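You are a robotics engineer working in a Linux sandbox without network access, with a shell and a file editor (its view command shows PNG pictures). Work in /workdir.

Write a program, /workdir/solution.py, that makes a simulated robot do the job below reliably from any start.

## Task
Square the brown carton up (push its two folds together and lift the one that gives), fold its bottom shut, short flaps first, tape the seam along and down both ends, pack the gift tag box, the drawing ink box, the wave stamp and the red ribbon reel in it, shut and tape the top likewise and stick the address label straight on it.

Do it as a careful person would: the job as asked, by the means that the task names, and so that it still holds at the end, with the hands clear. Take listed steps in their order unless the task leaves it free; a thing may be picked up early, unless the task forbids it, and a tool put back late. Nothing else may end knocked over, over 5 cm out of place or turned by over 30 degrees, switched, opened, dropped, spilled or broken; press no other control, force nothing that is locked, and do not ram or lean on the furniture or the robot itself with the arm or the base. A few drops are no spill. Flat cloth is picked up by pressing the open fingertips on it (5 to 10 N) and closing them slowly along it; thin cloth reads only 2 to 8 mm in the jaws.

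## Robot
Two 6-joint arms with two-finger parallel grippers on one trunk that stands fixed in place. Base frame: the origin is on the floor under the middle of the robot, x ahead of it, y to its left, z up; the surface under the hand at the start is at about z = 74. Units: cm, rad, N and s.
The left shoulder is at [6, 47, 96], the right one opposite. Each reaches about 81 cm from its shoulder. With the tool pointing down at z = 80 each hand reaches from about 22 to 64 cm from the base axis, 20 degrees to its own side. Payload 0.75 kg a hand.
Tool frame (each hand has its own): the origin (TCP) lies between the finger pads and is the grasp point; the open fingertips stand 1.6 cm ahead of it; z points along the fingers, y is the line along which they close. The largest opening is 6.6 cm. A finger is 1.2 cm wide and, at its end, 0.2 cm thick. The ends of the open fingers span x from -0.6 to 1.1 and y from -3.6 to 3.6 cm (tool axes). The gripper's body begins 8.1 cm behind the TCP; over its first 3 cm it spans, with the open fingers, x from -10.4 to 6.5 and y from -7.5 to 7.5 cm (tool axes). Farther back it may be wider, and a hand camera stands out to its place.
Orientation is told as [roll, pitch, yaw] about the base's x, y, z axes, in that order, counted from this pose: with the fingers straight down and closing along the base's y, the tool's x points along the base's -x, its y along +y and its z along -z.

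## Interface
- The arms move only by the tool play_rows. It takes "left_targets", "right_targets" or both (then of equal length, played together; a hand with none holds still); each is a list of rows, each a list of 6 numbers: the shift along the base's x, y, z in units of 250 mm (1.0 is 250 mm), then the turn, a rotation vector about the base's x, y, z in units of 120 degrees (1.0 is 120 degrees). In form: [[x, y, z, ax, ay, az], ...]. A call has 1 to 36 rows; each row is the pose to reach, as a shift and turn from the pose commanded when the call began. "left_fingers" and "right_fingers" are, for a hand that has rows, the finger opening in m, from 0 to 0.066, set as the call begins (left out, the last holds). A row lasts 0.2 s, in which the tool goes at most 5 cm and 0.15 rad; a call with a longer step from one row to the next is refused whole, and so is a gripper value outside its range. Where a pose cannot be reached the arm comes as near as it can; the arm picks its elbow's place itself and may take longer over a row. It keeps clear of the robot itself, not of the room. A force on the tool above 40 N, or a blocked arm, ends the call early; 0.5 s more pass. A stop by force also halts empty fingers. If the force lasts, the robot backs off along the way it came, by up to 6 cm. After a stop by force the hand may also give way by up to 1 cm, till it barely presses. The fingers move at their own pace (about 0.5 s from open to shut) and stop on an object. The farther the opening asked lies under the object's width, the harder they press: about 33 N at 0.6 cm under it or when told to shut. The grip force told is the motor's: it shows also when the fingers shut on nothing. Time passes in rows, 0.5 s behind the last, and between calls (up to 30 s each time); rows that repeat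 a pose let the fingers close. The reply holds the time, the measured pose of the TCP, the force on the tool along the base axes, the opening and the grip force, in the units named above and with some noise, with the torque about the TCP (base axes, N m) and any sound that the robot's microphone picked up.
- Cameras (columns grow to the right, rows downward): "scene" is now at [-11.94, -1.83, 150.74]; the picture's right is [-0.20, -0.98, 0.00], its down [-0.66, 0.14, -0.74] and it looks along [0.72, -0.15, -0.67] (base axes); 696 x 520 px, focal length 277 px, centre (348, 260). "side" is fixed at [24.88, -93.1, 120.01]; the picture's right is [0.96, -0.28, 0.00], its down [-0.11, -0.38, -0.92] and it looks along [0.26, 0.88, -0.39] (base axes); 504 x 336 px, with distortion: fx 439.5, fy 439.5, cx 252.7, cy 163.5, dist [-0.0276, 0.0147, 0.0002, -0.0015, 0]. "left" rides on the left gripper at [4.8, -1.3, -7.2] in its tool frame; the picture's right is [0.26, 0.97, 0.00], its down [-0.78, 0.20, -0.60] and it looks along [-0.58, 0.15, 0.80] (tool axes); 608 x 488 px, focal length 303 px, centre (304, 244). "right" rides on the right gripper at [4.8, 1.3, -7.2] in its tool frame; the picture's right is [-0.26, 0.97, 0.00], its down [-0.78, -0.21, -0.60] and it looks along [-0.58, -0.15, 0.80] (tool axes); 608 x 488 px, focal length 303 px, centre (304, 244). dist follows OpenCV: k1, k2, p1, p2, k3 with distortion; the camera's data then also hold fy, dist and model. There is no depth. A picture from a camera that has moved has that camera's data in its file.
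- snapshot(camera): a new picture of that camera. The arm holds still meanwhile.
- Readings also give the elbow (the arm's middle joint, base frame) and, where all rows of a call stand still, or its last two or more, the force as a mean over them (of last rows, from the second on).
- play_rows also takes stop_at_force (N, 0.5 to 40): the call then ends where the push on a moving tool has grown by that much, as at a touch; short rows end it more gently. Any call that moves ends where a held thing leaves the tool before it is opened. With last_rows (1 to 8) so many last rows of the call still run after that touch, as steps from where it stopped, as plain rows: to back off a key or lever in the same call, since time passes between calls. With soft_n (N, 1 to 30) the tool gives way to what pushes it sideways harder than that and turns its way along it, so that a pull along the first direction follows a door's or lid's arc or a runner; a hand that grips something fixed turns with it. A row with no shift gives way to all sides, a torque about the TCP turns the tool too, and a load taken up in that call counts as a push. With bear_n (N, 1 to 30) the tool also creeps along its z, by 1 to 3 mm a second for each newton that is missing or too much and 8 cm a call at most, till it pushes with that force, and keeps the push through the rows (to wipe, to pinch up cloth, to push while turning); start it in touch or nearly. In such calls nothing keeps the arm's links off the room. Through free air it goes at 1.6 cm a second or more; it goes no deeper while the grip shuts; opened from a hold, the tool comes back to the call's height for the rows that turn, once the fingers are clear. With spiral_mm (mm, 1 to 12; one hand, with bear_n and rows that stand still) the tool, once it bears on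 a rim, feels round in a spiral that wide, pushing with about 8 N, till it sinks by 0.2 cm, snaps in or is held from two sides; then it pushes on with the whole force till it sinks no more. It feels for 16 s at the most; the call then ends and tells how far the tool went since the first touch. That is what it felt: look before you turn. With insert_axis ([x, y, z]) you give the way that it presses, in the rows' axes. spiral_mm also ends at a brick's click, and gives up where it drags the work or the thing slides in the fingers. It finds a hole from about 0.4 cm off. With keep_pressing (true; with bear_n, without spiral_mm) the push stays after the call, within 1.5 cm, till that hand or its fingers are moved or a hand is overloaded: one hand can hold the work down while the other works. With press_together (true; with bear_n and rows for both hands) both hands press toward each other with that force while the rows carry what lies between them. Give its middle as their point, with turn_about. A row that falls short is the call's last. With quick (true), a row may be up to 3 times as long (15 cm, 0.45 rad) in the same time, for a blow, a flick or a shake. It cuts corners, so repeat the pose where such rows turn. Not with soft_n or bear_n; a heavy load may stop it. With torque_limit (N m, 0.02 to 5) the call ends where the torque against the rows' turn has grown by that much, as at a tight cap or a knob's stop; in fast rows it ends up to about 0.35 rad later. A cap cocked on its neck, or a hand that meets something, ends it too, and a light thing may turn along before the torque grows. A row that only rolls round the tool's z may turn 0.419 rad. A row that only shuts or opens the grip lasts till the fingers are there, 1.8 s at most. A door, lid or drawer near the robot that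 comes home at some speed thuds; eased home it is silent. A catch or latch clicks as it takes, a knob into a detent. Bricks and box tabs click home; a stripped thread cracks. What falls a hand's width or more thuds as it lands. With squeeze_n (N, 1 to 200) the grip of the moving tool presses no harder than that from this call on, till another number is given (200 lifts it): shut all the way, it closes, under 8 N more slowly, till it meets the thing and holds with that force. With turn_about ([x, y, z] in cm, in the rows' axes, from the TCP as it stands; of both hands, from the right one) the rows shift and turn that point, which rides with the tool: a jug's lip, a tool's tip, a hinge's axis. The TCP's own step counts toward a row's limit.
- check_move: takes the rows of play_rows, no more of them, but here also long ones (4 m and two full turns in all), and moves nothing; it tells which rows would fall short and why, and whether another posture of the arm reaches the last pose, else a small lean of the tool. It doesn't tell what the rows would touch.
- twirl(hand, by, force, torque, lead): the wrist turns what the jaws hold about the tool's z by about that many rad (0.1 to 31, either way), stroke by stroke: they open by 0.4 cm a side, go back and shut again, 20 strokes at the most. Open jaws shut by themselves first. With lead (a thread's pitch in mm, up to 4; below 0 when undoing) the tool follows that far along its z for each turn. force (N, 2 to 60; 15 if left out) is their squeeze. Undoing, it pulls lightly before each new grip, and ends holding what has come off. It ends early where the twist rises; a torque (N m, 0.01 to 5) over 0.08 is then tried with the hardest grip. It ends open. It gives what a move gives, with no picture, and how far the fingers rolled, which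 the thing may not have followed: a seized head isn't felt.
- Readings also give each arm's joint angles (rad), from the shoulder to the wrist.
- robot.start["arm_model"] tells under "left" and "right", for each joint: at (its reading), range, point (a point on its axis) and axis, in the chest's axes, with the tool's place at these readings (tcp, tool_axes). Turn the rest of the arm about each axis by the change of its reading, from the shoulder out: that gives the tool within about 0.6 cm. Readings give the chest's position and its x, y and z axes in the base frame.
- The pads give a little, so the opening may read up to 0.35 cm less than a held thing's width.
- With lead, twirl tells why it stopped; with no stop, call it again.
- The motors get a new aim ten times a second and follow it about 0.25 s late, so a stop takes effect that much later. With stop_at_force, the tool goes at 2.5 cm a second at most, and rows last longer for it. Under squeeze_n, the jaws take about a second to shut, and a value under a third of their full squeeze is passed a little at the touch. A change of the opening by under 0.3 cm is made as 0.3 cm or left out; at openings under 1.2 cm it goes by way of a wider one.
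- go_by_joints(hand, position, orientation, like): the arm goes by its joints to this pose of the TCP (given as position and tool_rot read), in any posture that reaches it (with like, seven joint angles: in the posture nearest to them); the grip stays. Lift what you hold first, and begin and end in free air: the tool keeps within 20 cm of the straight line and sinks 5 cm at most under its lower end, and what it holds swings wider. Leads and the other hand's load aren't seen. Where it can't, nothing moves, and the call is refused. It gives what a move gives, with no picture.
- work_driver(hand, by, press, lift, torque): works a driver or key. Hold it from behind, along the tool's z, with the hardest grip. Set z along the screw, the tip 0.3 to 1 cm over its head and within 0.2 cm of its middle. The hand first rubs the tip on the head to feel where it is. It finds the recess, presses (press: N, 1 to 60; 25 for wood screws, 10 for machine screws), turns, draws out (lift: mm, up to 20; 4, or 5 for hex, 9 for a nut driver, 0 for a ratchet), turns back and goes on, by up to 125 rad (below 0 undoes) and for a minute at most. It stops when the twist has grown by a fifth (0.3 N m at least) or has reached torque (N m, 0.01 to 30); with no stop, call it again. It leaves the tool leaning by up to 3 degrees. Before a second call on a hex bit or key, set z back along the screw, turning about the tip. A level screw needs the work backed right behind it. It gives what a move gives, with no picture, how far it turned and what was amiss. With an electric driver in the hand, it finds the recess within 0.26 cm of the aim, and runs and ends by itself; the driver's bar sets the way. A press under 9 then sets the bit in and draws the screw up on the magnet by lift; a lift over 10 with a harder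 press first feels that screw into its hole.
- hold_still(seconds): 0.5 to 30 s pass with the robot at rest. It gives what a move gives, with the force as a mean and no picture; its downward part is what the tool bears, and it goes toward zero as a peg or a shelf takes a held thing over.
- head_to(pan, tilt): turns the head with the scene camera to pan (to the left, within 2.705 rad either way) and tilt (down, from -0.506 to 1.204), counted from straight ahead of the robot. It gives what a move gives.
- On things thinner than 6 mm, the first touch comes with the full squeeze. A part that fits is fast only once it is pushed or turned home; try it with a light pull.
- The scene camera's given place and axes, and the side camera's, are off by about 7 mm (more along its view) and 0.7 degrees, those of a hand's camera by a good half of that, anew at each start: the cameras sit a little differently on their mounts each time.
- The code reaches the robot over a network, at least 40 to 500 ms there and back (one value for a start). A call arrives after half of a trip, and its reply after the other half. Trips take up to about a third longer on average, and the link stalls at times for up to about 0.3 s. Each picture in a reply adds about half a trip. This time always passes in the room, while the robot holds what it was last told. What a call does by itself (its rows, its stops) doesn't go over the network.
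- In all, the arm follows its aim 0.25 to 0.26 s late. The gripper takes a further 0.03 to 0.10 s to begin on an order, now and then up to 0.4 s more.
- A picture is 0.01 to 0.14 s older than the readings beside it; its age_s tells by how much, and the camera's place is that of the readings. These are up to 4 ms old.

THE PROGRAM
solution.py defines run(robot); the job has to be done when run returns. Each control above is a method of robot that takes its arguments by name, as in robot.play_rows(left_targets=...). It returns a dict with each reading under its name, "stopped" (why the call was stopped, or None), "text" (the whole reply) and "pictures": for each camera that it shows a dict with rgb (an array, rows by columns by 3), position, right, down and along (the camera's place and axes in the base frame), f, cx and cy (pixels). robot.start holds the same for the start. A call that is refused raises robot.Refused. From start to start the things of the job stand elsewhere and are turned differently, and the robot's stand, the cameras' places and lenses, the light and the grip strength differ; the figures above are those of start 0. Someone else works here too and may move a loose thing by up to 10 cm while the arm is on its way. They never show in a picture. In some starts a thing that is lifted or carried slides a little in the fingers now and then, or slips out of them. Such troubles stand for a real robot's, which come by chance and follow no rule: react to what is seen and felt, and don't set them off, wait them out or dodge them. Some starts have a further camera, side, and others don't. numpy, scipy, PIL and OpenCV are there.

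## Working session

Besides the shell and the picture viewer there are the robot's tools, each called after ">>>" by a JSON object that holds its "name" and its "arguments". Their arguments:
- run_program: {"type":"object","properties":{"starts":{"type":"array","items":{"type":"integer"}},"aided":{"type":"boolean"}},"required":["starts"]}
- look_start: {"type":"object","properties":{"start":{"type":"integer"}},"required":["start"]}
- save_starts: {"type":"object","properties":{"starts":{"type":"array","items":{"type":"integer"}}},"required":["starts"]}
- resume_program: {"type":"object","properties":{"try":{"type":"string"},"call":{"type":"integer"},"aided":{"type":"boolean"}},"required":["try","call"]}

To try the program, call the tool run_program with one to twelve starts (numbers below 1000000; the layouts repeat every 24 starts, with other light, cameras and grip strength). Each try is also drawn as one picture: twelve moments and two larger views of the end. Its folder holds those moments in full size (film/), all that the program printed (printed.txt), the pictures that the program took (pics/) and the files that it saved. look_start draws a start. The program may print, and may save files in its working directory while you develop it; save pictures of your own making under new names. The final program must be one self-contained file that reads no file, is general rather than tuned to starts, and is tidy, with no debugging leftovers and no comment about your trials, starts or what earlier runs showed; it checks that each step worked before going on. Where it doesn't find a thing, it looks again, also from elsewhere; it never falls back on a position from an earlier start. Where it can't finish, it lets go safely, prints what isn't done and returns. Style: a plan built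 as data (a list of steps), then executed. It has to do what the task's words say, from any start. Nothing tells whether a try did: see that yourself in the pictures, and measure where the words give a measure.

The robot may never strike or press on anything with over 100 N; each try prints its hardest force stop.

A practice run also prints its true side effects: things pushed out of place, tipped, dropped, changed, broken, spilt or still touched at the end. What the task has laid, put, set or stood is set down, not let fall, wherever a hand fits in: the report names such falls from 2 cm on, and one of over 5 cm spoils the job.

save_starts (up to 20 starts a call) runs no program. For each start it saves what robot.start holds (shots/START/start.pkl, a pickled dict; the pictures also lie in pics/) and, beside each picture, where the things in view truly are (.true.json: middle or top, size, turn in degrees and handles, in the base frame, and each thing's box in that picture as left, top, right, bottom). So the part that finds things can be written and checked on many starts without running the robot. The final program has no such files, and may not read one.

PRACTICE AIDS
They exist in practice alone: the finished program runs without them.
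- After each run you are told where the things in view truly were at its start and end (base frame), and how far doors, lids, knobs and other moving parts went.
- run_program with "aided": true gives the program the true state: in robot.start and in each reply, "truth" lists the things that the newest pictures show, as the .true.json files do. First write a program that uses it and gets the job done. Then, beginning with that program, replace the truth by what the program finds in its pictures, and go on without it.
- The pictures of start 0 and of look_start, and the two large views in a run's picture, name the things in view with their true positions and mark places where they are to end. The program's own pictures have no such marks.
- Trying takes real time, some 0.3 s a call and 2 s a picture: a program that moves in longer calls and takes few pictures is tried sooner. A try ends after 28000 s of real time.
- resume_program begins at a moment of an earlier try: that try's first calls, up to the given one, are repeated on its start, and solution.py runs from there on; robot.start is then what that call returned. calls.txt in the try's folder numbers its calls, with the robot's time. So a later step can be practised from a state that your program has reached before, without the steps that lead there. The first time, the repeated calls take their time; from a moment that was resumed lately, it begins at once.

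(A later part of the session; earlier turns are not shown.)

```bash
cd /workdir; ls; wc -l src/*.py; cat b.sh; cat dev/harness.py
```

```text
b.sh
dev
pics
runs
shots
solution.py
src
st.sh
start0
tf.sh
tl.sh
tmp
   131 src/a_geometry.py
   348 src/b_arms.py
   287 src/c_vision.py
   105 src/d_things.py
   185 src/e_job.py
   372 src/f_handling.py
   487 src/g_carton.py
   489 src/h_tape.py
    99 src/z_plan.py
  2503 total
#!/bin/bash
# b.sh            final build;   b.sh 'python config'   dev build
cd /workdir
cat src/*.py > solution.py
if [ $# -gt 0 ]; then cat dev/harness.py >> solution.py; for a in "$@"; do if [ -f "$a" ]; then cat "$a" >> solution.py; else echo "$a" >> solution.py; fi; done; fi
python3 -c "exec(compile(open('/workdir/solution.py').read(),'solution.py','exec'))" && wc -l solution.py


# ================= DEV HARNESS =================
import glob, pickle, os, traceback
np.set_printoptions(precision=1, suppress=True, linewidth=170)
STOP = None; FROM = None; EXTRA = None; QUIET = True
def freeze(o):
    if isinstance(o, dict): return ('#dict', [(freeze(k), freeze(v)) for k, v in o.items()])
    if isinstance(o, (list, tuple, set)): return ('#' + type(o).__name__, [freeze(v) for v in o])
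    if type(o).__name__ in globals() and hasattr(o, '__dict__'): return ('#obj', type(o).__name__, freeze(o.__dict__))
    return o
def thaw(o):
    if not isinstance(o, tuple): return o
    if o[0] == '#goods': return o[1]
    if o[0] == '#dict': return {thaw(k): thaw(v) for k, v in o[1]}
    if o[0] == '#obj':
        x = object.__new__(globals()[o[1]]); x.__dict__.update(thaw(o[2])); return x
    return {'#list': list, '#tuple': tuple, '#set': set}[o[0]](thaw(v) for v in o[1])
class Spy:
    def __init__(s, robot):
        s.r = robot; s.start = robot.start; s.Refused = robot.Refused; s.n = 0; s.t = robot.start['t']; s.pics = 0
        s.truth = {t['name']: t for t in robot.start.get('truth', [])}; s.fresh = {}; s.shots = []; s.job = None; s.step = ''; s.pending = None
    def __getattr__(s, name):
        def call(**k):
            if s.pending:
                n, st, hs = s.pending; s.pending = None
                open('trace.txt', 'a').write(re.sub(r' +', ' ', f'{n} {s.t:.0f} ' + '>'.join(st[-3:]) + ''.join(f' {h[0].upper()} {a.goal[0]} d{a.pose[0] - a.goal[0]} F{np.round(a.force)} w{a.width}' for h in hs for a in [s.job.arms[h]])).replace('[ ', '[').replace('. ', ' ').replace('.]', ']') + '\n')
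            r = getattr(s.r, name)(**k); s.n += 1; s.t = r.get('t', s.t)
            if name == 'play_rows':
                s.pending = (s.n, [f.name for f in traceback.extract_stack()[:-1] if f.name not in ('go', 'run', 'execute', '<module>', '_run_code', '_run_module_as_main', 'play', '_play_till_stop', 'call')], [h for h in HANDS if h + '_targets' in k])
            if r.get('stopped'): log('STOP', r['stopped'][:120])
            odd = [x for x in r if not x.startswith(('left_', 'right_', 'chest', 'head')) and not x.startswith(('stops so', 'stopped in', 'taken')) and 'joints allow' not in x and x not in ('t', 'stopped', 'text', 'pictures', 'truth', 'heard')]
            if odd: log('ODD', s.n, name, {x: str(r[x])[:150] for x in odd})
            open('text.txt', 'a').write(f'#{s.n} {name} ' + r.get('text', '')[:1500] + '\n')
            if r.get('heard') and 'rip' not in r['heard'] or 'snap' in str(r.get('heard')): log('heard', r['heard'])
            if name == 'snapshot':
                s.pics += 1; s.fresh = {t['name']: t for t in r.get('truth', [])}; s.truth.update(s.fresh)
                raw = {a: b for a, b in r['pictures'][k['camera']].items() if a != 'rgb'}
                s.shots.append(dict(n=s.n, t=s.t, step=s.step, camera=k['camera'], raw=raw, truth=s.fresh, job=state(s.job)))
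                pickle.dump(s.shots, open('shots.pkl', 'wb'))
            return r
        return call
_print = print
def print(*a):
    _print(' '.join(map(str, a))[:110])
def state(job): return freeze({k: v for k, v in job.__dict__.items() if k != 'robot'})
def log(*a):
    t = ' '.join([f'{SPY.t:.0f}'] + [str(np.round(x, 1) if isinstance(x, (float, np.ndarray)) else x) for x in a])
    t = re.sub(r' +', ' ', t).replace('[ ', '[').replace(' ]', ']')
    open('log.txt', 'a').write(t + '\n')
    if not QUIET: print(t)
def true_carton(T=None):
    T = {k[13:]: v for k, v in (SPY.fresh if T is None else T).items() if k.startswith('brown carton')}
    a = [T[k]['now'] for k in ('left wall', 'right wall') if k in T] + [180 - T[k]['now'] for k in ('back wall',) if k in T]
    th = math.radians(a[0]) if a else math.pi / 2
    e = vec(math.cos(th), -math.sin(th), 0); n = vec(math.sin(th), math.cos(th), 0)
    mid = {'front': -7 * e + vec(0, .175, 0), 'back': 7 * e - vec(0, .175, 0), 'left': vec(-10, 0, 0) - .175 * n, 'right': vec(10, 0, 0) + .175 * n}
    P = []
    for k, t in T.items():
        w = k.split()
        if k == '': P.append((mid['front'], t['centre']))
        elif k.endswith('wall'): P.append((mid[w[0]], t['centre']))
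        elif k.endswith('flap'): P.append((mid[w[0]] + UP * (5.07 if w[0] in ('front', 'back') else 4.68) * (1 if w[1] == 'top' else -1), t['pivot']))
    if len(P) < 3: return None
    A = np.array([p[0] for p in P]); B = np.array([p[1] for p in P], float)
    K = Rotation.align_vectors(B - B.mean(0), A - A.mean(0))[0].as_matrix(); c = B.mean(0) - K @ A.mean(0)
    return c, K, math.degrees(th), {''.join(x[0] for x in k.split()[:2]): round(t['now']) for k, t in sorted(T.items()) if k.endswith('flap')}
def tc(tag='', snap=False):
    if snap: SPY.snapshot(camera='scene')
    r = true_carton()
    if r: log(tag, 'TRUE c', r[0], 'ex', round(heading_of(r[1][:, 0]), 1), 'ez', str(np.round(r[1][:, 2], 2).tolist()), 'th', round(r[2]), ' '.join(f'{k}{v}' for k, v in r[3].items() if abs(v) > 4))
def ti(name):
    t = SPY.fresh.get(name)
    return (vec(*t['centre']), t['yaw'], t.get('tilt')) if t else None
def true_gun(T, near):
    t = T.get('blue tape gun')
    if not t: return None
    H = vec(*t['handles'][0]); d = vec(*t['centre']) - H
    def res(x):
        G = exp_rot(x)
        return [*(G @ vec(9.37, 1.8, 0) - d) * 5, math.degrees(math.acos(np.clip(G[2, 2], -1, 1))) - t['tilt'], wrap(heading_of(G[:, 0]) - t['yaw']) * math.hypot(G[0, 0], G[1, 0]) * .5]
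    return H, exp_rot(least_squares(res, log_rot(near)).x)
def tg(*fit):
    job = SPY.job; box = job.box; G = job.right.pose[1] @ job.gun_hold[1].T; t = true_gun(SPY.fresh, G); c = true_carton(); B = np.array([box.along, box.across, UP])
    o = ['gun est', B @ (on_gun(job, ROLLER) - box.top), 'bank', round(math.degrees(G[2, 2]))]
    if t and c:
        ex = c[1][:, 0] * np.sign(c[1][:, 0] @ box.along); B = np.array([ex, np.cross(UP, ex), UP])
        o += ['TRUE', B @ (t[0] + t[1] @ ROLLER - c[0] - UP * 5.25), 'bank', round(math.degrees(t[1][2, 2])), 'yaw', round(math.degrees(t[1][:, 2] @ ex)), 'lean', round(math.degrees(math.atan2(t[1][:, 0] @ ex, -t[1][2, 0])))]
    log(*o, 'F', np.round(B @ job.right.force), *fit)
def arms(tag='', hands=HANDS):
    log(tag, *[x for h in hands for a in [SPY.job.arms[h]] for x in (h[0].upper(), a.pose[0], 'd', a.pose[0] - a.goal[0], 'F', np.round(a.force), 'w', a.width)])
def run(robot):
    global SPY
    SPY = Spy(robot); job = SPY.job = Job(SPY); first = 0; saved = []
    if robot.start['t'] > 0:
        for f in sorted(glob.glob('/workdir/runs/*/steps.pkl'), reverse=True):
            hit = [e for e in pickle.load(open(f, 'rb')) if -6 < e['t'] - SPY.t < 3 and all(abs(e['p'][h] - job.arms[h].joints).max() < 0.02 for h in HANDS if len(e['p'][h]) == 6) and len(e['p']['left']) == 6]
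            if hit:
                e = hit[-1]
                if FROM: e = ([x for x in hit if x['next'] == FROM] or hit)[0]
                job.__dict__.update(thaw(e['job'])); job.left, job.right = job.arms['left'], job.arms['right']; job.held = {h: v and (next(g for g in job.goods if g.name == v[0].name), v[1]) for h, v in job.held.items()}; SPY.n = e['n']
                for a in job.arms.values():
                    for k, v in Arm(a.name).__dict__.items(): a.__dict__.setdefault(k, v)
                name = FROM or e['next']; first = [p[0] for p in PLAN].index(name) if name else len(PLAN); print('resumed', f[14:17], name); break
        else: print('NO STATE'); return
    def wrapped(i, what, act):
        def go(job, *a):
            SPY.step = what
            try: act(job, *a)
            except Exception as e:
                log('TROUBLE in', what, ':', str(e)[:150], [f.name + ':' + str(f.lineno) for f in traceback.extract_tb(e.__traceback__)[1:(4 if isinstance(e, Trouble) else 12)]]); raise
            saved.append(dict(t=SPY.t, n=SPY.n, p={h: job.arms[h].joints - job.arms[h].misread for h in HANDS}, job=state(job), next=PLAN[i + 1][0] if i + 1 < len(PLAN) else None))
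            pickle.dump(saved, open('steps.pkl', 'wb')); log(f'#{SPY.n} {what}')
        return go
    last = [p[0] for p in PLAN].index(STOP) + 1 if STOP else len(PLAN)
    execute(job, [(p[0], wrapped(i, p[0], p[1]), *p[2:]) for i, p in enumerate(PLAN)][first:last])
    if EXTRA and 'hands clear' in SPY.step: EXTRA(job)
    print('pictures', SPY.pics, 'last step:', SPY.step, SPY.n)
def inspect(job):
    b = job.box
    if b is None: return
    try:
        for hand, pose in (('right', (b.top + b.along * 16 + UP * 12 - b.across * 6, aim(b.heading + 150, 15))), ('right', (b.top - b.along * 3 + UP * 13, aim(b.heading + 60, 5)))):
            job.travel({hand: pose}, job.floor, {hand: WIDEST}); job.look(hand); log('label', ti('address label')); tc()
        job.park()
    except Trouble as e: log('inspect', e)
```

```bash
cd /workdir; cat src/h_tape.py
```

```text
# ---------------------------------------------------------------- taping

ROLLER = vec(23.5, -3.2, 0)
ROLL, TAPE_WIDTH = vec(12.45, 2.7, 0), 4.8
# The roller's way, counted from the middle of the carton's top: (along, up, lean of the gun, push along, push up).
TO_FAR_END = [(15, -3, 4, 0, 0), (14.5, -6, 0, 0, 0)]
UP_FAR_END = [(11.6, -6, 0, -6, 0), (11.6, -4, 3, -6, 0), (11.6, -2, 6, -6, 0)]
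OVER_FAR_EDGE = [(11.6, 0, 9, -5, 0), (11.7, 2, 12, 0, 0), (8.8, 2, 17, 0, 0)]
ONTO_TOP = [(8.4, 1.3, 18, 0, -6), (7, 1.3, 21, 0, -9), (5.3, 1.3, 24, 0, -9)]
ALONG_TOP = [(2, 1.3, 30, 0, -9), (-1.5, 1.3, 36, 0, -9), (-5, 1.3, 42, 0, -9), (-7.5, 1.3, 45, 0, -9)]
OVER_NEAR_EDGE = [(-9, 1.3, 47, 0, -9), (-10.3, 1.3, 48, 0, -9), (-12.8, 0.8, 51, 0, 0), (-12.9, -1.5, 54, 0, 0)]
DOWN_NEAR_END = [(-11.6, -1.7, 56, 5.5, 0), (-11.6, -3.1, 59, 5.5, 0), (-11.6, -4.5, 61, 5.5, 0), (-11.6, -5.8, 61, 5.5, 0)]
CUT = [(-11.6, -5.8, 46, 4, 0), (-11.6, -5.8, 36, 4, 0), (-11.8, -5.8, 30, 4, 0), (-12, -5.8, 24, 5, 0)]
TOP_SPOTS, NEAR_END_SPOTS = [(along, 0) for along in np.linspace(-9, 8, 10)], [(-10.35, -1.7), (-10.35, -3.2)]


def roller_at(box, along, up):
    return box.top + box.along * along + UP * up


def gun_at(job, along, up, lean, across=0.0):
    """The tool pose that puts the gun's roller there."""
    box = job.box
    x, y = box.along * sind(lean) - UP * cosd(lean), box.along * cosd(lean) + UP * sind(lean)
    axes = np.column_stack([x, y, np.cross(x, y)])
    return roller_at(box, along, up) + box.across * across + axes @ (job.gun_hold[0] - ROLLER), axes @ job.gun_hold[1]


def gun_axes(job):
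    return job.right.pose[1] @ job.gun_hold[1].T


def on_gun(job, points):
    """Where points of the held gun are."""
    return job.right.pose[0] + (points - job.gun_hold[0]) @ gun_axes(job).T


def sight_gun(job, shift_spread, bank_spread):
    """See how far the hand is off to the side and how far the gun has turned in it; returns how many of its parts were seen."""
    picture, axes = job.look(), gun_axes(job)
    view = (picture.eye - on_gun(job, ROLL)) @ axes
    facing = [level(heading_of(view) + turn) for turn in range(-60, 61, 15)]
    parts = [('tape', TAPE_WIDTH, [ROLL + way * 5.3 for way in facing])]
    if abs(view[0]) < 1.8 * abs(view[1]):
        parts += [('tape', TAPE_WIDTH, [ROLLER + way * 1.2 for way in facing]),
                  ('blue', 2.8 + 2.1 * abs(view[2] / view[1]), [vec(x, 0, 0) for x in np.arange(-4.5, 2)])]
    rows = []
    for paint, width, points in parts:
        seen = [(point[0], offset) for point in points
                if (offset := band_offset(picture, paint, on_gun(job, point), axes[:, 2], width)) is not None and abs(offset) < 5 * shift_spread]
        if seen:
            x, offset = np.median(seen, 0)
            rows.append((1, math.radians(x - job.gun_hold[0][0]), offset))
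            log('    part', paint, x, len(seen), offset)
    table = np.array(rows + [(0.3 / shift_spread, 0, 0), (0, 0.3 / bank_spread, 0)])
    shift, bank = np.linalg.lstsq(table[:, :2], table[:, 2], rcond=None)[0]
    job.right.seen_off(axes[:, 2] * shift)
    job.gun_hold = job.gun_hold[0], rot_y(math.radians(bank)) @ job.gun_hold[1]
    tg(shift, bank)
    return len(rows)


def roll_tape(job, stages, feel=False):
    """Lead the roller along its way, in the middle by sight; returns how far off it ends.
    feel: the card is taken to be where the roller comes to bear."""
    box, arm = job.box, job.right
    for along, up, lean, push_along, push_up in stages:
        job.move({'right': gun_at(job, along, up, lean)}, speed=3.5, spin=0.3, hold=1,
                 push={'right': box.along * push_along + UP * (push_up + GUN_WEIGHT)})
        log('stage', along, up, lean, 'w', arm.width, len(job.heard))
        sight_gun(job, 0.3, 1.5)
        off = on_gun(job, ROLLER) - roller_at(box, along, up)
        for way, push in ((box.across, 0), (box.along, push_along), (UP, push_up)):
            if not push:
                arm.trim = arm.trim - way * 0.6 * np.clip(off @ way, -1, 1)
            elif feel:
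                arm.seen_off(-way * 0.7 * np.clip(off @ way, -1.2, 1.2))
    return off


def hold_flaps(job):
    """Press both long flaps down with the open left hand."""
    box = job.box
    pose = tip_at(box.top - box.along * 4, aim(box.heading - 28, 45))
    job.travel({'left': [shifted(pose, UP * 7), pose]}, job.floor, {'left': WIDEST})
    job.settle('left')
    job.move({'left': shifted(pose, UP * 1.5)}, speed=5)
    if job.press({'left': pose}, 11)['left'] > 1.6:
        raise Trouble('the flaps do not lie flat')
    box.folds[:] = 90
    find_box(job, park=())


def hold_at(job, along, across):
    """Shift the left hand to press elsewhere on the top."""
    box = job.box
    pose = tip_at(box.top + box.along * along + box.across * across, aim(box.heading - 65, 55))
    job.shift('left', UP * 2.5, speed=8, push={'left': NONE})
    job.move({'left': shifted(pose, UP * 2.5)}, fingers={'left': 0})
    job.settle('left')
    job.press({'left': pose}, 13)


def start_tape(job):
    """Set the tape's end on the far end wall and roll up it; the roll is heard paying out once the tape has stuck."""
    arm = job.right
    for spread in ((1.5, 5), (0.5, 2)):
        job.move({'right': gun_at(job, 15, 2, 12)}, speed=10)
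        job.settle('right')
        if sight_gun(job, *spread) < 2:
            raise Trouble('the tape gun is not to be seen in the hand')
    arm.bearing = (ROLLER - job.gun_hold[0]) @ job.gun_hold[1]
    for _ in range(4):
        roll_tape(job, TO_FAR_END)
        job.heard = []
        roll_tape(job, UP_FAR_END)
        if 'rip' in job.heard:
            return
        arm.seen_off(job.box.along * 1.3)
    raise Trouble('the tape does not stick')


def cross_far_edge(job):
    """Lift the roller onto the top; higher, if it stays behind the edge."""
    for _ in range(3):
        if roll_tape(job, OVER_FAR_EDGE) @ job.box.along < 1.5:
            return
        job.right.trim = NONE
        job.right.seen_off(-UP)
    raise Trouble('the roller does not come over the edge')


def cut_tape(job):
    """Lean the gun's blade into the tape till it is heard to part."""
    job.heard = []
    roll_tape(job, CUT[:-1])
    if 'snap' not in job.heard:
        roll_tape(job, CUT[-1:])
    job.move({'right': gun_at(job, -16.5, -5, 36)}, speed=5, push={'right': UP * GUN_WEIGHT})
    job.right.bearing = NONE
    job.shift('right', UP * 12, speed=10)


def place_for_taping(job):
    find_box(job)
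    if is_placed(job, -9, -29, 4.5):
        return
    if job.right.load is not None:
        park_gun(job)
    if see_long_flap(job, 1) < 65:
        bring_box(job, -9, -29, 1)
    else:
        drag_box(job, -9, -29)


def tape_seam(job):
    place_for_taping(job)
    take_gun(job)
    stages = TO_FAR_END + UP_FAR_END + OVER_FAR_EDGE + ONTO_TOP + ALONG_TOP + OVER_NEAR_EDGE + DOWN_NEAR_END + CUT
    job.travel({'right': [gun_at(job, 15, 0, 10, -16), gun_at(job, 15, 2, 12)] + [gun_at(job, *stage[:3]) for stage in stages]},
               LOW_FLOOR, push={'right': UP * GUN_WEIGHT})
    hold_flaps(job)
    start_tape(job)
    cross_far_edge(job)
    roll_tape(job, ONTO_TOP, feel=True)
    hold_at(job, 0, 5.2)
    roll_tape(job, ALONG_TOP, feel=True)
    hold_at(job, 2, 0.5)
    job.stay(['left'], 2, push={'left': -job.box.along * 3 - UP * 14})
    roll_tape(job, OVER_NEAR_EDGE)
    roll_tape(job, DOWN_NEAR_END, feel=True)
    cut_tape(job)
    job.stay(['left'], 2, push={'left': NONE})
    job.shift('left', UP * 3, speed=8)
    job.park('left')


def bare_spots(picture, box, spots):
    """Those spots (along, up) of the carton's middle line that are not yellower than the card to both sides."""
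    offsets = np.add.outer((-5, 0, 5), np.linspace(-0.7, 0.7, 5))[..., None] * box.across
    blues = [sample(picture.hue[..., 1], picture.project(roller_at(box, *spot) + offsets)).mean(1) for spot in spots]
    log('blues', *[round(100 * (middle - min(left, right))) for left, middle, right in blues])
    return [spot for spot, (left, middle, right) in zip(spots, blues) if middle > min(left, right) - 0.12]


def check_tape(job, put_away):
    """The tape has to lie along the seam and reach down the near end; if it does not, tape once more."""
    box = find_box(job)
    if len(bare_spots(job.look(), box, TOP_SPOTS + NEAR_END_SPOTS)) > 1:
        tape_seam(job)
        put_away(job)
        raise Trouble('the tape did not cover the seam')


# ---------------------------------------------------------------- turning the carton over

PIVOT = 3.4


def by_sides(pivot, heading, turn=0, clear=0.0):
    """Both hands at the carton's long walls, the right one turned so far about the line between them."""
    leftward, half = level(heading + 90), WIDTH / 2 + BOARD + clear
    askew = np.interp(heading, (-29, -8), (1, 0))
    return {'right': tip_at(pivot - leftward * half, aim(heading + 90, 90, 180 - turn) @ rot_y(math.radians(-17 * cosd(turn)))),
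            'left': tip_at(pivot + leftward * half, aim(heading - 81 + 24 * askew, 72 - 16 * askew))}


def squeeze(heading, force):
    return {'right': level(heading + 90) * force, 'left': -level(heading + 90) * force}


def take_sides(job, pivot, onward, width, force):
    heading = job.box.heading
    job.travel(each_hand([by_sides(pivot + UP * 5, heading, clear=5), by_sides(pivot, heading)] + onward), job.floor, {'left': 0, 'right': width})
    job.move(by_sides(pivot, heading, clear=3), speed=8)
    job.settle(*HANDS)
    job.move(by_sides(pivot, heading, clear=0.3), speed=4)
    job.move(by_sides(pivot, heading), hold=4, push=squeeze(heading, force))
    arms('squeezed')


def leave_sides(job, pivot, turn):
    job.move(by_sides(pivot, job.box.heading, turn, 1), hold=2, push=dict.fromkeys(HANDS, NONE))
    job.move(by_sides(pivot + UP * 3, job.box.heading, turn, 5), speed=8)


def slide_box(job, y, heading):
    """Slide the carton on its flaps between both hands."""
    for _ in range(4):
        box = find_box(job)
        shift, turn = at_height(work_spot(job, y) - box.middle, 0), heading - box.heading
        if norm(shift) < 2.5 and abs(turn) < 7:
            return
        pivot = box.middle - UP * 2
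        stages = [(pivot + shift * share, box.heading + turn * share) for share in (1 / 3, 2 / 3, 1)]
        take_sides(job, pivot, [by_sides(*stage) for stage in stages], WIDEST, 4)
        for stage in stages:
            job.move(by_sides(*stage), speed=6, push=squeeze(stage[1], 4))
        box.middle, box.heading = box.middle + shift, heading
        leave_sides(job, pivot + shift, 0)
    raise Trouble('the carton does not come into place')


def rise_of(job, height):
    """How much higher the carton hangs than it stood, up to about this height."""
    picture, box = job.look(), job.box

    def shape(values):
        return [(paints, part + UP * values[3]) for paints, part in box_shape(box.middle[2])(vec(*values[:3], box.skew, *box.folds))]

    fits = [refine(picture, shape, vec(*box.middle[:2], box.heading, rise), (1, 1, 4, 3)) for rise in np.linspace(0, height, 4)]
    log('risen', *[(round(fit.values[3], 1), round(fit.edges * 100), round(fit.fill * 100)) for fit in fits]); tc()
    return max(fits, key=lambda fit: fit.edges * fit.fill).values[3]


def lift_box(job, height):
    """Take the carton between both hands, near its open end, and lift it; returns the point between the hands."""
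    for force in (11, 14, 17):
        slide_box(job, -15, -3)
        box = job.box
        pivot = box.middle - UP * PIVOT
        carry = [by_sides(pivot + UP * height, box.heading, turn) for turn in range(0, 181, 15)]
        take_sides(job, pivot, carry + [by_sides(at_height(pivot, ON_BOTTOM + PIVOT), box.heading, 180)], 4, force)
        job.move(carry[0], speed=6)
        if rise_of(job, height) > height / 2:
            return pivot + UP * height
        job.move(by_sides(pivot, box.heading), speed=5)
        leave_sides(job, pivot, 0)
    raise Trouble('the carton slips between the hands')


def turn_over(job):
    """Turn the carton between both hands onto its taped bottom; its weight helps."""
    if job.box.middle[2] > ON_BOTTOM + 1:
        high, heading, skew = lift_box(job, 7.3), job.box.heading, job.box.skew
        low = at_height(high, ON_BOTTOM + PIVOT)
        job.move(each_hand([by_sides(high, heading, turn) for turn in range(15, 181, 15)] + [by_sides(low + UP * 3, heading, 180)]), speed=7)
        tc('low', True)
        job.move(by_sides(low - UP * 0.3, heading, 180), speed=4, hold=1)
        job.box, job.floor = Box(at_height(low, ON_BOTTOM), heading, -skew), ON_BOTTOM + 15
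        leave_sides(job, low, 180)
    box = find_box(job)
    bottom_up = Box(at_height(box.middle, ON_FLAPS), box.heading, -box.skew, np.full(4, 90.0))
    if len(bare_spots(job.look(), bottom_up, TOP_SPOTS)) < len(TOP_SPOTS) / 3:
        job.box = bottom_up
        raise Trouble('the carton has not turned over')


# ---------------------------------------------------------------- packing

def spread_flaps(job):
    """Bend the long flaps outward, out of the hand's way."""
    for _ in range(3):
        box = find_box(job)
        if max(box.folds[:2]) < -15:
            return
        outward = {'left': box.across, 'right': -box.across}

        def hands(out, up):
            return {hand: tip_at(box.middle + outward[hand] * ((WIDTH + BOARD) / 2 + out) + UP * (LONG_HINGE + up),
                                 aim(heading_of(-outward[hand]) + 25 * (hand == 'left'), 40)) for hand in HANDS}

        way = [hands(*stage) for stage in ((-2.7, 5.2), (0, 5.2), (2.5, 4.5), (3.7, 3.6), (4.3, 2.9))]
        job.travel(each_hand([hands(-2.7, 10.5)] + way), job.floor, {'left': 0, 'right': 5})
        job.settle(*HANDS)
        job.move(way[0], speed=6)
        job.move(each_hand(way[1:]), speed=4, hold=4, push={hand: outward[hand] * 3 - UP * 2 for hand in HANDS})
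        arms('spread'); tc('', True)
        job.move(hands(1, 11), push=dict.fromkeys(HANDS, NONE))
        box.folds[:2] = -28
    raise Trouble('the long flaps do not stay spread')


def lies_inside(job, goods):
    """Look down into the carton for the paint that tells a thing."""
    box = job.box
    job.travel({'right': (box.top + UP * 12, aim(box.heading + 90, -5))}, job.floor, {'right': WIDEST})
    picture = job.look('right')
    paints = ' '.join(sorted(set(goods.lies[goods.lie][1].split()) - {'card', 'rubber', 'white'}))
    floor = placed(cuboid(np.arange(-9, 9, 0.5), np.arange(-6, 6, 0.5), (goods.size[2],)), vec(*box.middle[:2], box.heading), TABLE + 2 * BOARD)
    log('inside', goods.name, *[(other.name[:4], round(sample(picture.paint(' '.join(sorted(set(other.lies[other.lie][1].split()) - {'card', 'white'}))), picture.project(floor)[None]).sum() / 4, 1)) for other in job.goods], ti(goods.name))
    return sample(picture.paint(paints), picture.project(floor)[None]).sum() / 4 > 1.5


def pack(job, name, along, across, slant, beyond):
    """Set a thing down in the carton.  slant: how far the hand leans toward the end where the thing goes."""
    goods = next(goods for goods in job.goods if goods.name == name)
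    box, arm = find_box(job), job.right
    if goods.place is None and lies_inside(job, goods):
        return
    for _ in range(5):
        if pick(job, 'right', goods, tilts=(22,), beyonds=(beyond,)):
            break
        move_one(job, HANDS, [goods])
    else:
        raise Trouble(f'the right hand cannot get at the {goods.name}')
    axes = about(box.across, -slant) @ aim(heading_of(box.across * across), 22)
    foot = TABLE + 2 * BOARD - (arm.load @ axes[2]).min()

    def pose(share, z):
        return at_height(box.middle, z) + box.along * along * share + box.across * across, axes

    job.travel({'right': [pose(0.7, box.top[2] + 11), pose(1, foot)]}, job.floor)
    job.settle('right')
    check_unmoved(job)
    job.move({'right': pose(0.7, foot + 5)}, speed=8)
    job.settle('right')
    job.move({'right': pose(1, foot + 3.5)}, speed=5)
    check_hold(job, 'right')
    job.lower('right', pose(1, foot - 0.5))
    arms('in', ['right']); job.look('right'); log('   before', ti(goods.name))
    arm.load, job.held['right'] = None, None
    job.grip('right', min(WIDEST, arm.width + 1.2), 3)
    job.move({'right': [pose(1, arm.goal[0][2] + 2), pose(0.7, arm.goal[0][2] + 5), pose(0.7, box.top[2] + 10)]}, speed=8)
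    if not lies_inside(job, goods) and search_goods(job, goods):
        raise Trouble(f'the {goods.name} lies beside the carton')


# ---------------------------------------------------------------- the label

LABEL_ASIDE = 2.4


def shut_shape(values):
    """The taped carton.  Parameters: x, y, heading, height of its top."""
    a, b = LENGTH / 2 + BOARD, WIDTH / 2 + BOARD
    return [('card tape', placed(cuboid((-a, a), (-b, b), (-2 * HALF_HEIGHT, 0)), values, values[3]))]


def sheet_shape(values):
    """The label in the air.  Parameters: the middle of its near edge, then its heading, slope and bank."""
    axes = Rotation.from_euler('ZYX', values[3:], degrees=True).as_matrix()
    return [('white', values[:3] + cuboid((0, 11.4), (-3.8, 3.8), (0,)) @ axes.T)]


def label_over(box, above, ahead):
    return tip_at(box.top + box.across * LABEL_ASIDE + box.along * (ahead - 4.6) + UP * above, aim(box.heading, 70, -90))


def drag_box(job, y, heading):
    """Slide the shut carton with the fingertips of both hands on its top."""
    for _ in range(4):
        box = find_box(job)
        shift, turn = at_height(work_spot(job, y) - box.middle, 0), heading - box.heading
        if norm(shift) < 2.5 and abs(turn) < 8:
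            return
        spots = {'left': (-5, 4.5, -60, 45), 'right': (4, -4.5, 45, 25)}
        ways = {hand: [tip_at(box.top + UP * 0.3 + shift * share + yawed(box.heading + turn * share) @ vec(along, across, 0), aim(toward, tilt))
                       for share in np.linspace(0, 1, 5)] for hand, (along, across, toward, tilt) in spots.items()}
        if job.left.posture_for(ways['left'])[0] < 0.05:
            ways = {'right': [tip_at(box.top + UP * 0.3 + shift * share, aim(45, 25)) for share in (0, 1)]}
        job.travel({hand: [shifted(way[0], UP * 2.5)] + way for hand, way in ways.items()}, job.floor, dict.fromkeys(ways, 0))
        job.settle(*ways)
        drag(job, ways, 7)
        box.middle, box.heading = box.middle + shift, heading
    raise Trouble('the carton does not come into place')


def take_label(job):
    """Pinch the label's free edge and draw it off the feeder."""
    arm = job.left
    seen = find_label(job.look(), job.label, 12)
    job.label = job.label if seen is None else seen
    edge, heading = at_height(job.label, LABEL_HEIGHT) - level(job.label[2]) * 5.7, job.label[2]

    def pose(back, above):
        return edge - level(heading) * (0.4 + back) + UP * (0.5 + above), aim(heading, 70, -90)

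    job.travel({'left': [pose(6, 2), pose(0, 0), pose(11, 14), label_over(job.box, 10, 1.5)]}, job.floor, {'left': 3})
    for back, above, slack in ((6, 2, 2.5), (3, 0.6, 1)):
        job.move({'left': pose(back, above)}, speed=6)
        job.settle('left')
        fit = refine(job.look('left'), sheet_shape, vec(*edge, heading, 0, 0), (2, 2, 1, 6, 4, 4), slack=slack, on_dark=True)
        log('label', fit.values - vec(*edge, heading, 0, 0), fit.edges, fit.fill, fit.shown, ti('address label'))
        if not fit.good:
            raise Trouble('the label is not to be seen from the hand')
        edge, heading = fit.values[:3], fit.values[3]
    job.move({'left': pose(0, 0)}, speed=4)
    job.settle('left', within=0.15)
    for back in (0, 0.4):
        job.move({'left': pose(back, 0)}, speed=4)
        job.grip('left', 0, 5, squeeze_n=200)
        arms('pinch', ['left'])
        if arm.width < 0.25:
            break
        job.grip('left', 3)
    else:
        job.move({'left': pose(6, 2)}, speed=6)
        raise Trouble('more than the label is in the fingers')
    job.move({'left': [pose(3, 0), pose(7, 1), pose(11, 6), pose(11, 14)]}, speed=6)
    job.move({'left': label_over(job.box, 10, 1.5)}, speed=10)
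    if find_label(job.look(), job.label, 1) is not None:
        raise Trouble('the label is still on the feeder')


def dab(box, along, across):
    return tip_at(box.top + box.along * along + box.across * across, aim(box.heading + 70, 18))


def lay_label(job):
    """Lower the label, far end first, onto the top as the left camera sees it; the right hand holds it while the left one lets go."""
    box = seen = find_box(job, park=('right',))
    job.move({'left': label_over(box, 10, 1.5)}, speed=10)
    job.settle('left')
    fit = refine(job.look('left'), shut_shape, vec(*box.middle[:2], box.heading, box.top[2]), (1.5, 1.5, 4, 1), slack=2.5)
    if fit.edges > 0.5:
        seen = Box(vec(*fit.values[:2], fit.values[3] - HALF_HEIGHT), fit.values[2])
    log('over', seen.middle - box.middle, seen.heading - box.heading, fit.edges, ti('address label'))
    job.move({'left': label_over(seen, 7.5, 1.5)}, speed=5)
    job.settle('left')
    job.move({'left': [label_over(seen, *stage) for stage in ((6, 1.5), (4.5, 1), (3, 0.5), (1.5, 0.1), (0.7, 0))]}, speed=4, hold=1)
    spot = dab(box, 2, LABEL_ASIDE)
    job.travel({'right': [shifted(spot, UP * 3), spot]}, job.floor + 3, {'right': 0})
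    job.settle('right')
    job.press({'right': spot}, 6)
    job.grip('left', 1.2)
    job.move({'left': [label_over(seen, *stage) for stage in ((1, -2), (1.5, -6), (9, -8))]}, speed=4)
    job.shift('right', UP * 3, speed=6, push={'right': NONE})


def label_on_box(job):
    """How far along and across the top the label lies, and how far it is turned."""
    box = find_box(job)
    place = find_label(job.look(), vec(*box.top[:2], box.heading, box.top[2] + 0.1), 8)
    if place is None:
        raise Trouble('the label is not on the carton')
    off = at_height(place - np.append(box.top, 0), 0)
    log('on box', off @ box.along, off @ box.across, wrap(place[2] - box.heading, 180), ti('address label'))
    return off @ box.along, off @ box.across, wrap(place[2] - box.heading, 180)


def press_label(job):
    along, across, _ = label_on_box(job)
    spots = [dab(job.box, along + x, across + y) for x, y in ((-1.5, 0), (-4.4, 0), (-4.4, 2.4), (0, 2.4), (4.4, 2.4), (4.4, -2.4), (0, -2.4), (-4.4, -2.4))]
    job.travel({'right': [shifted(spots[0], UP * 3)] + spots}, job.floor, {'right': 0})
    job.settle('right')
    job.press({'right': spots[0]}, 6)
    for spot in spots[1:]:
        job.shift('right', UP * 1.8, speed=6, push={'right': NONE})
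        job.move({'right': shifted(spot, UP * 1.8)}, speed=8)
        job.move({'right': spot}, speed=4, hold=2, push={'right': -UP * 6})
    job.shift('right', UP * 3, speed=6, push={'right': NONE})


def check_label(job):
    if abs(label_on_box(job)[2]) > 8:
        raise Trouble('the label does not lie straight')
```

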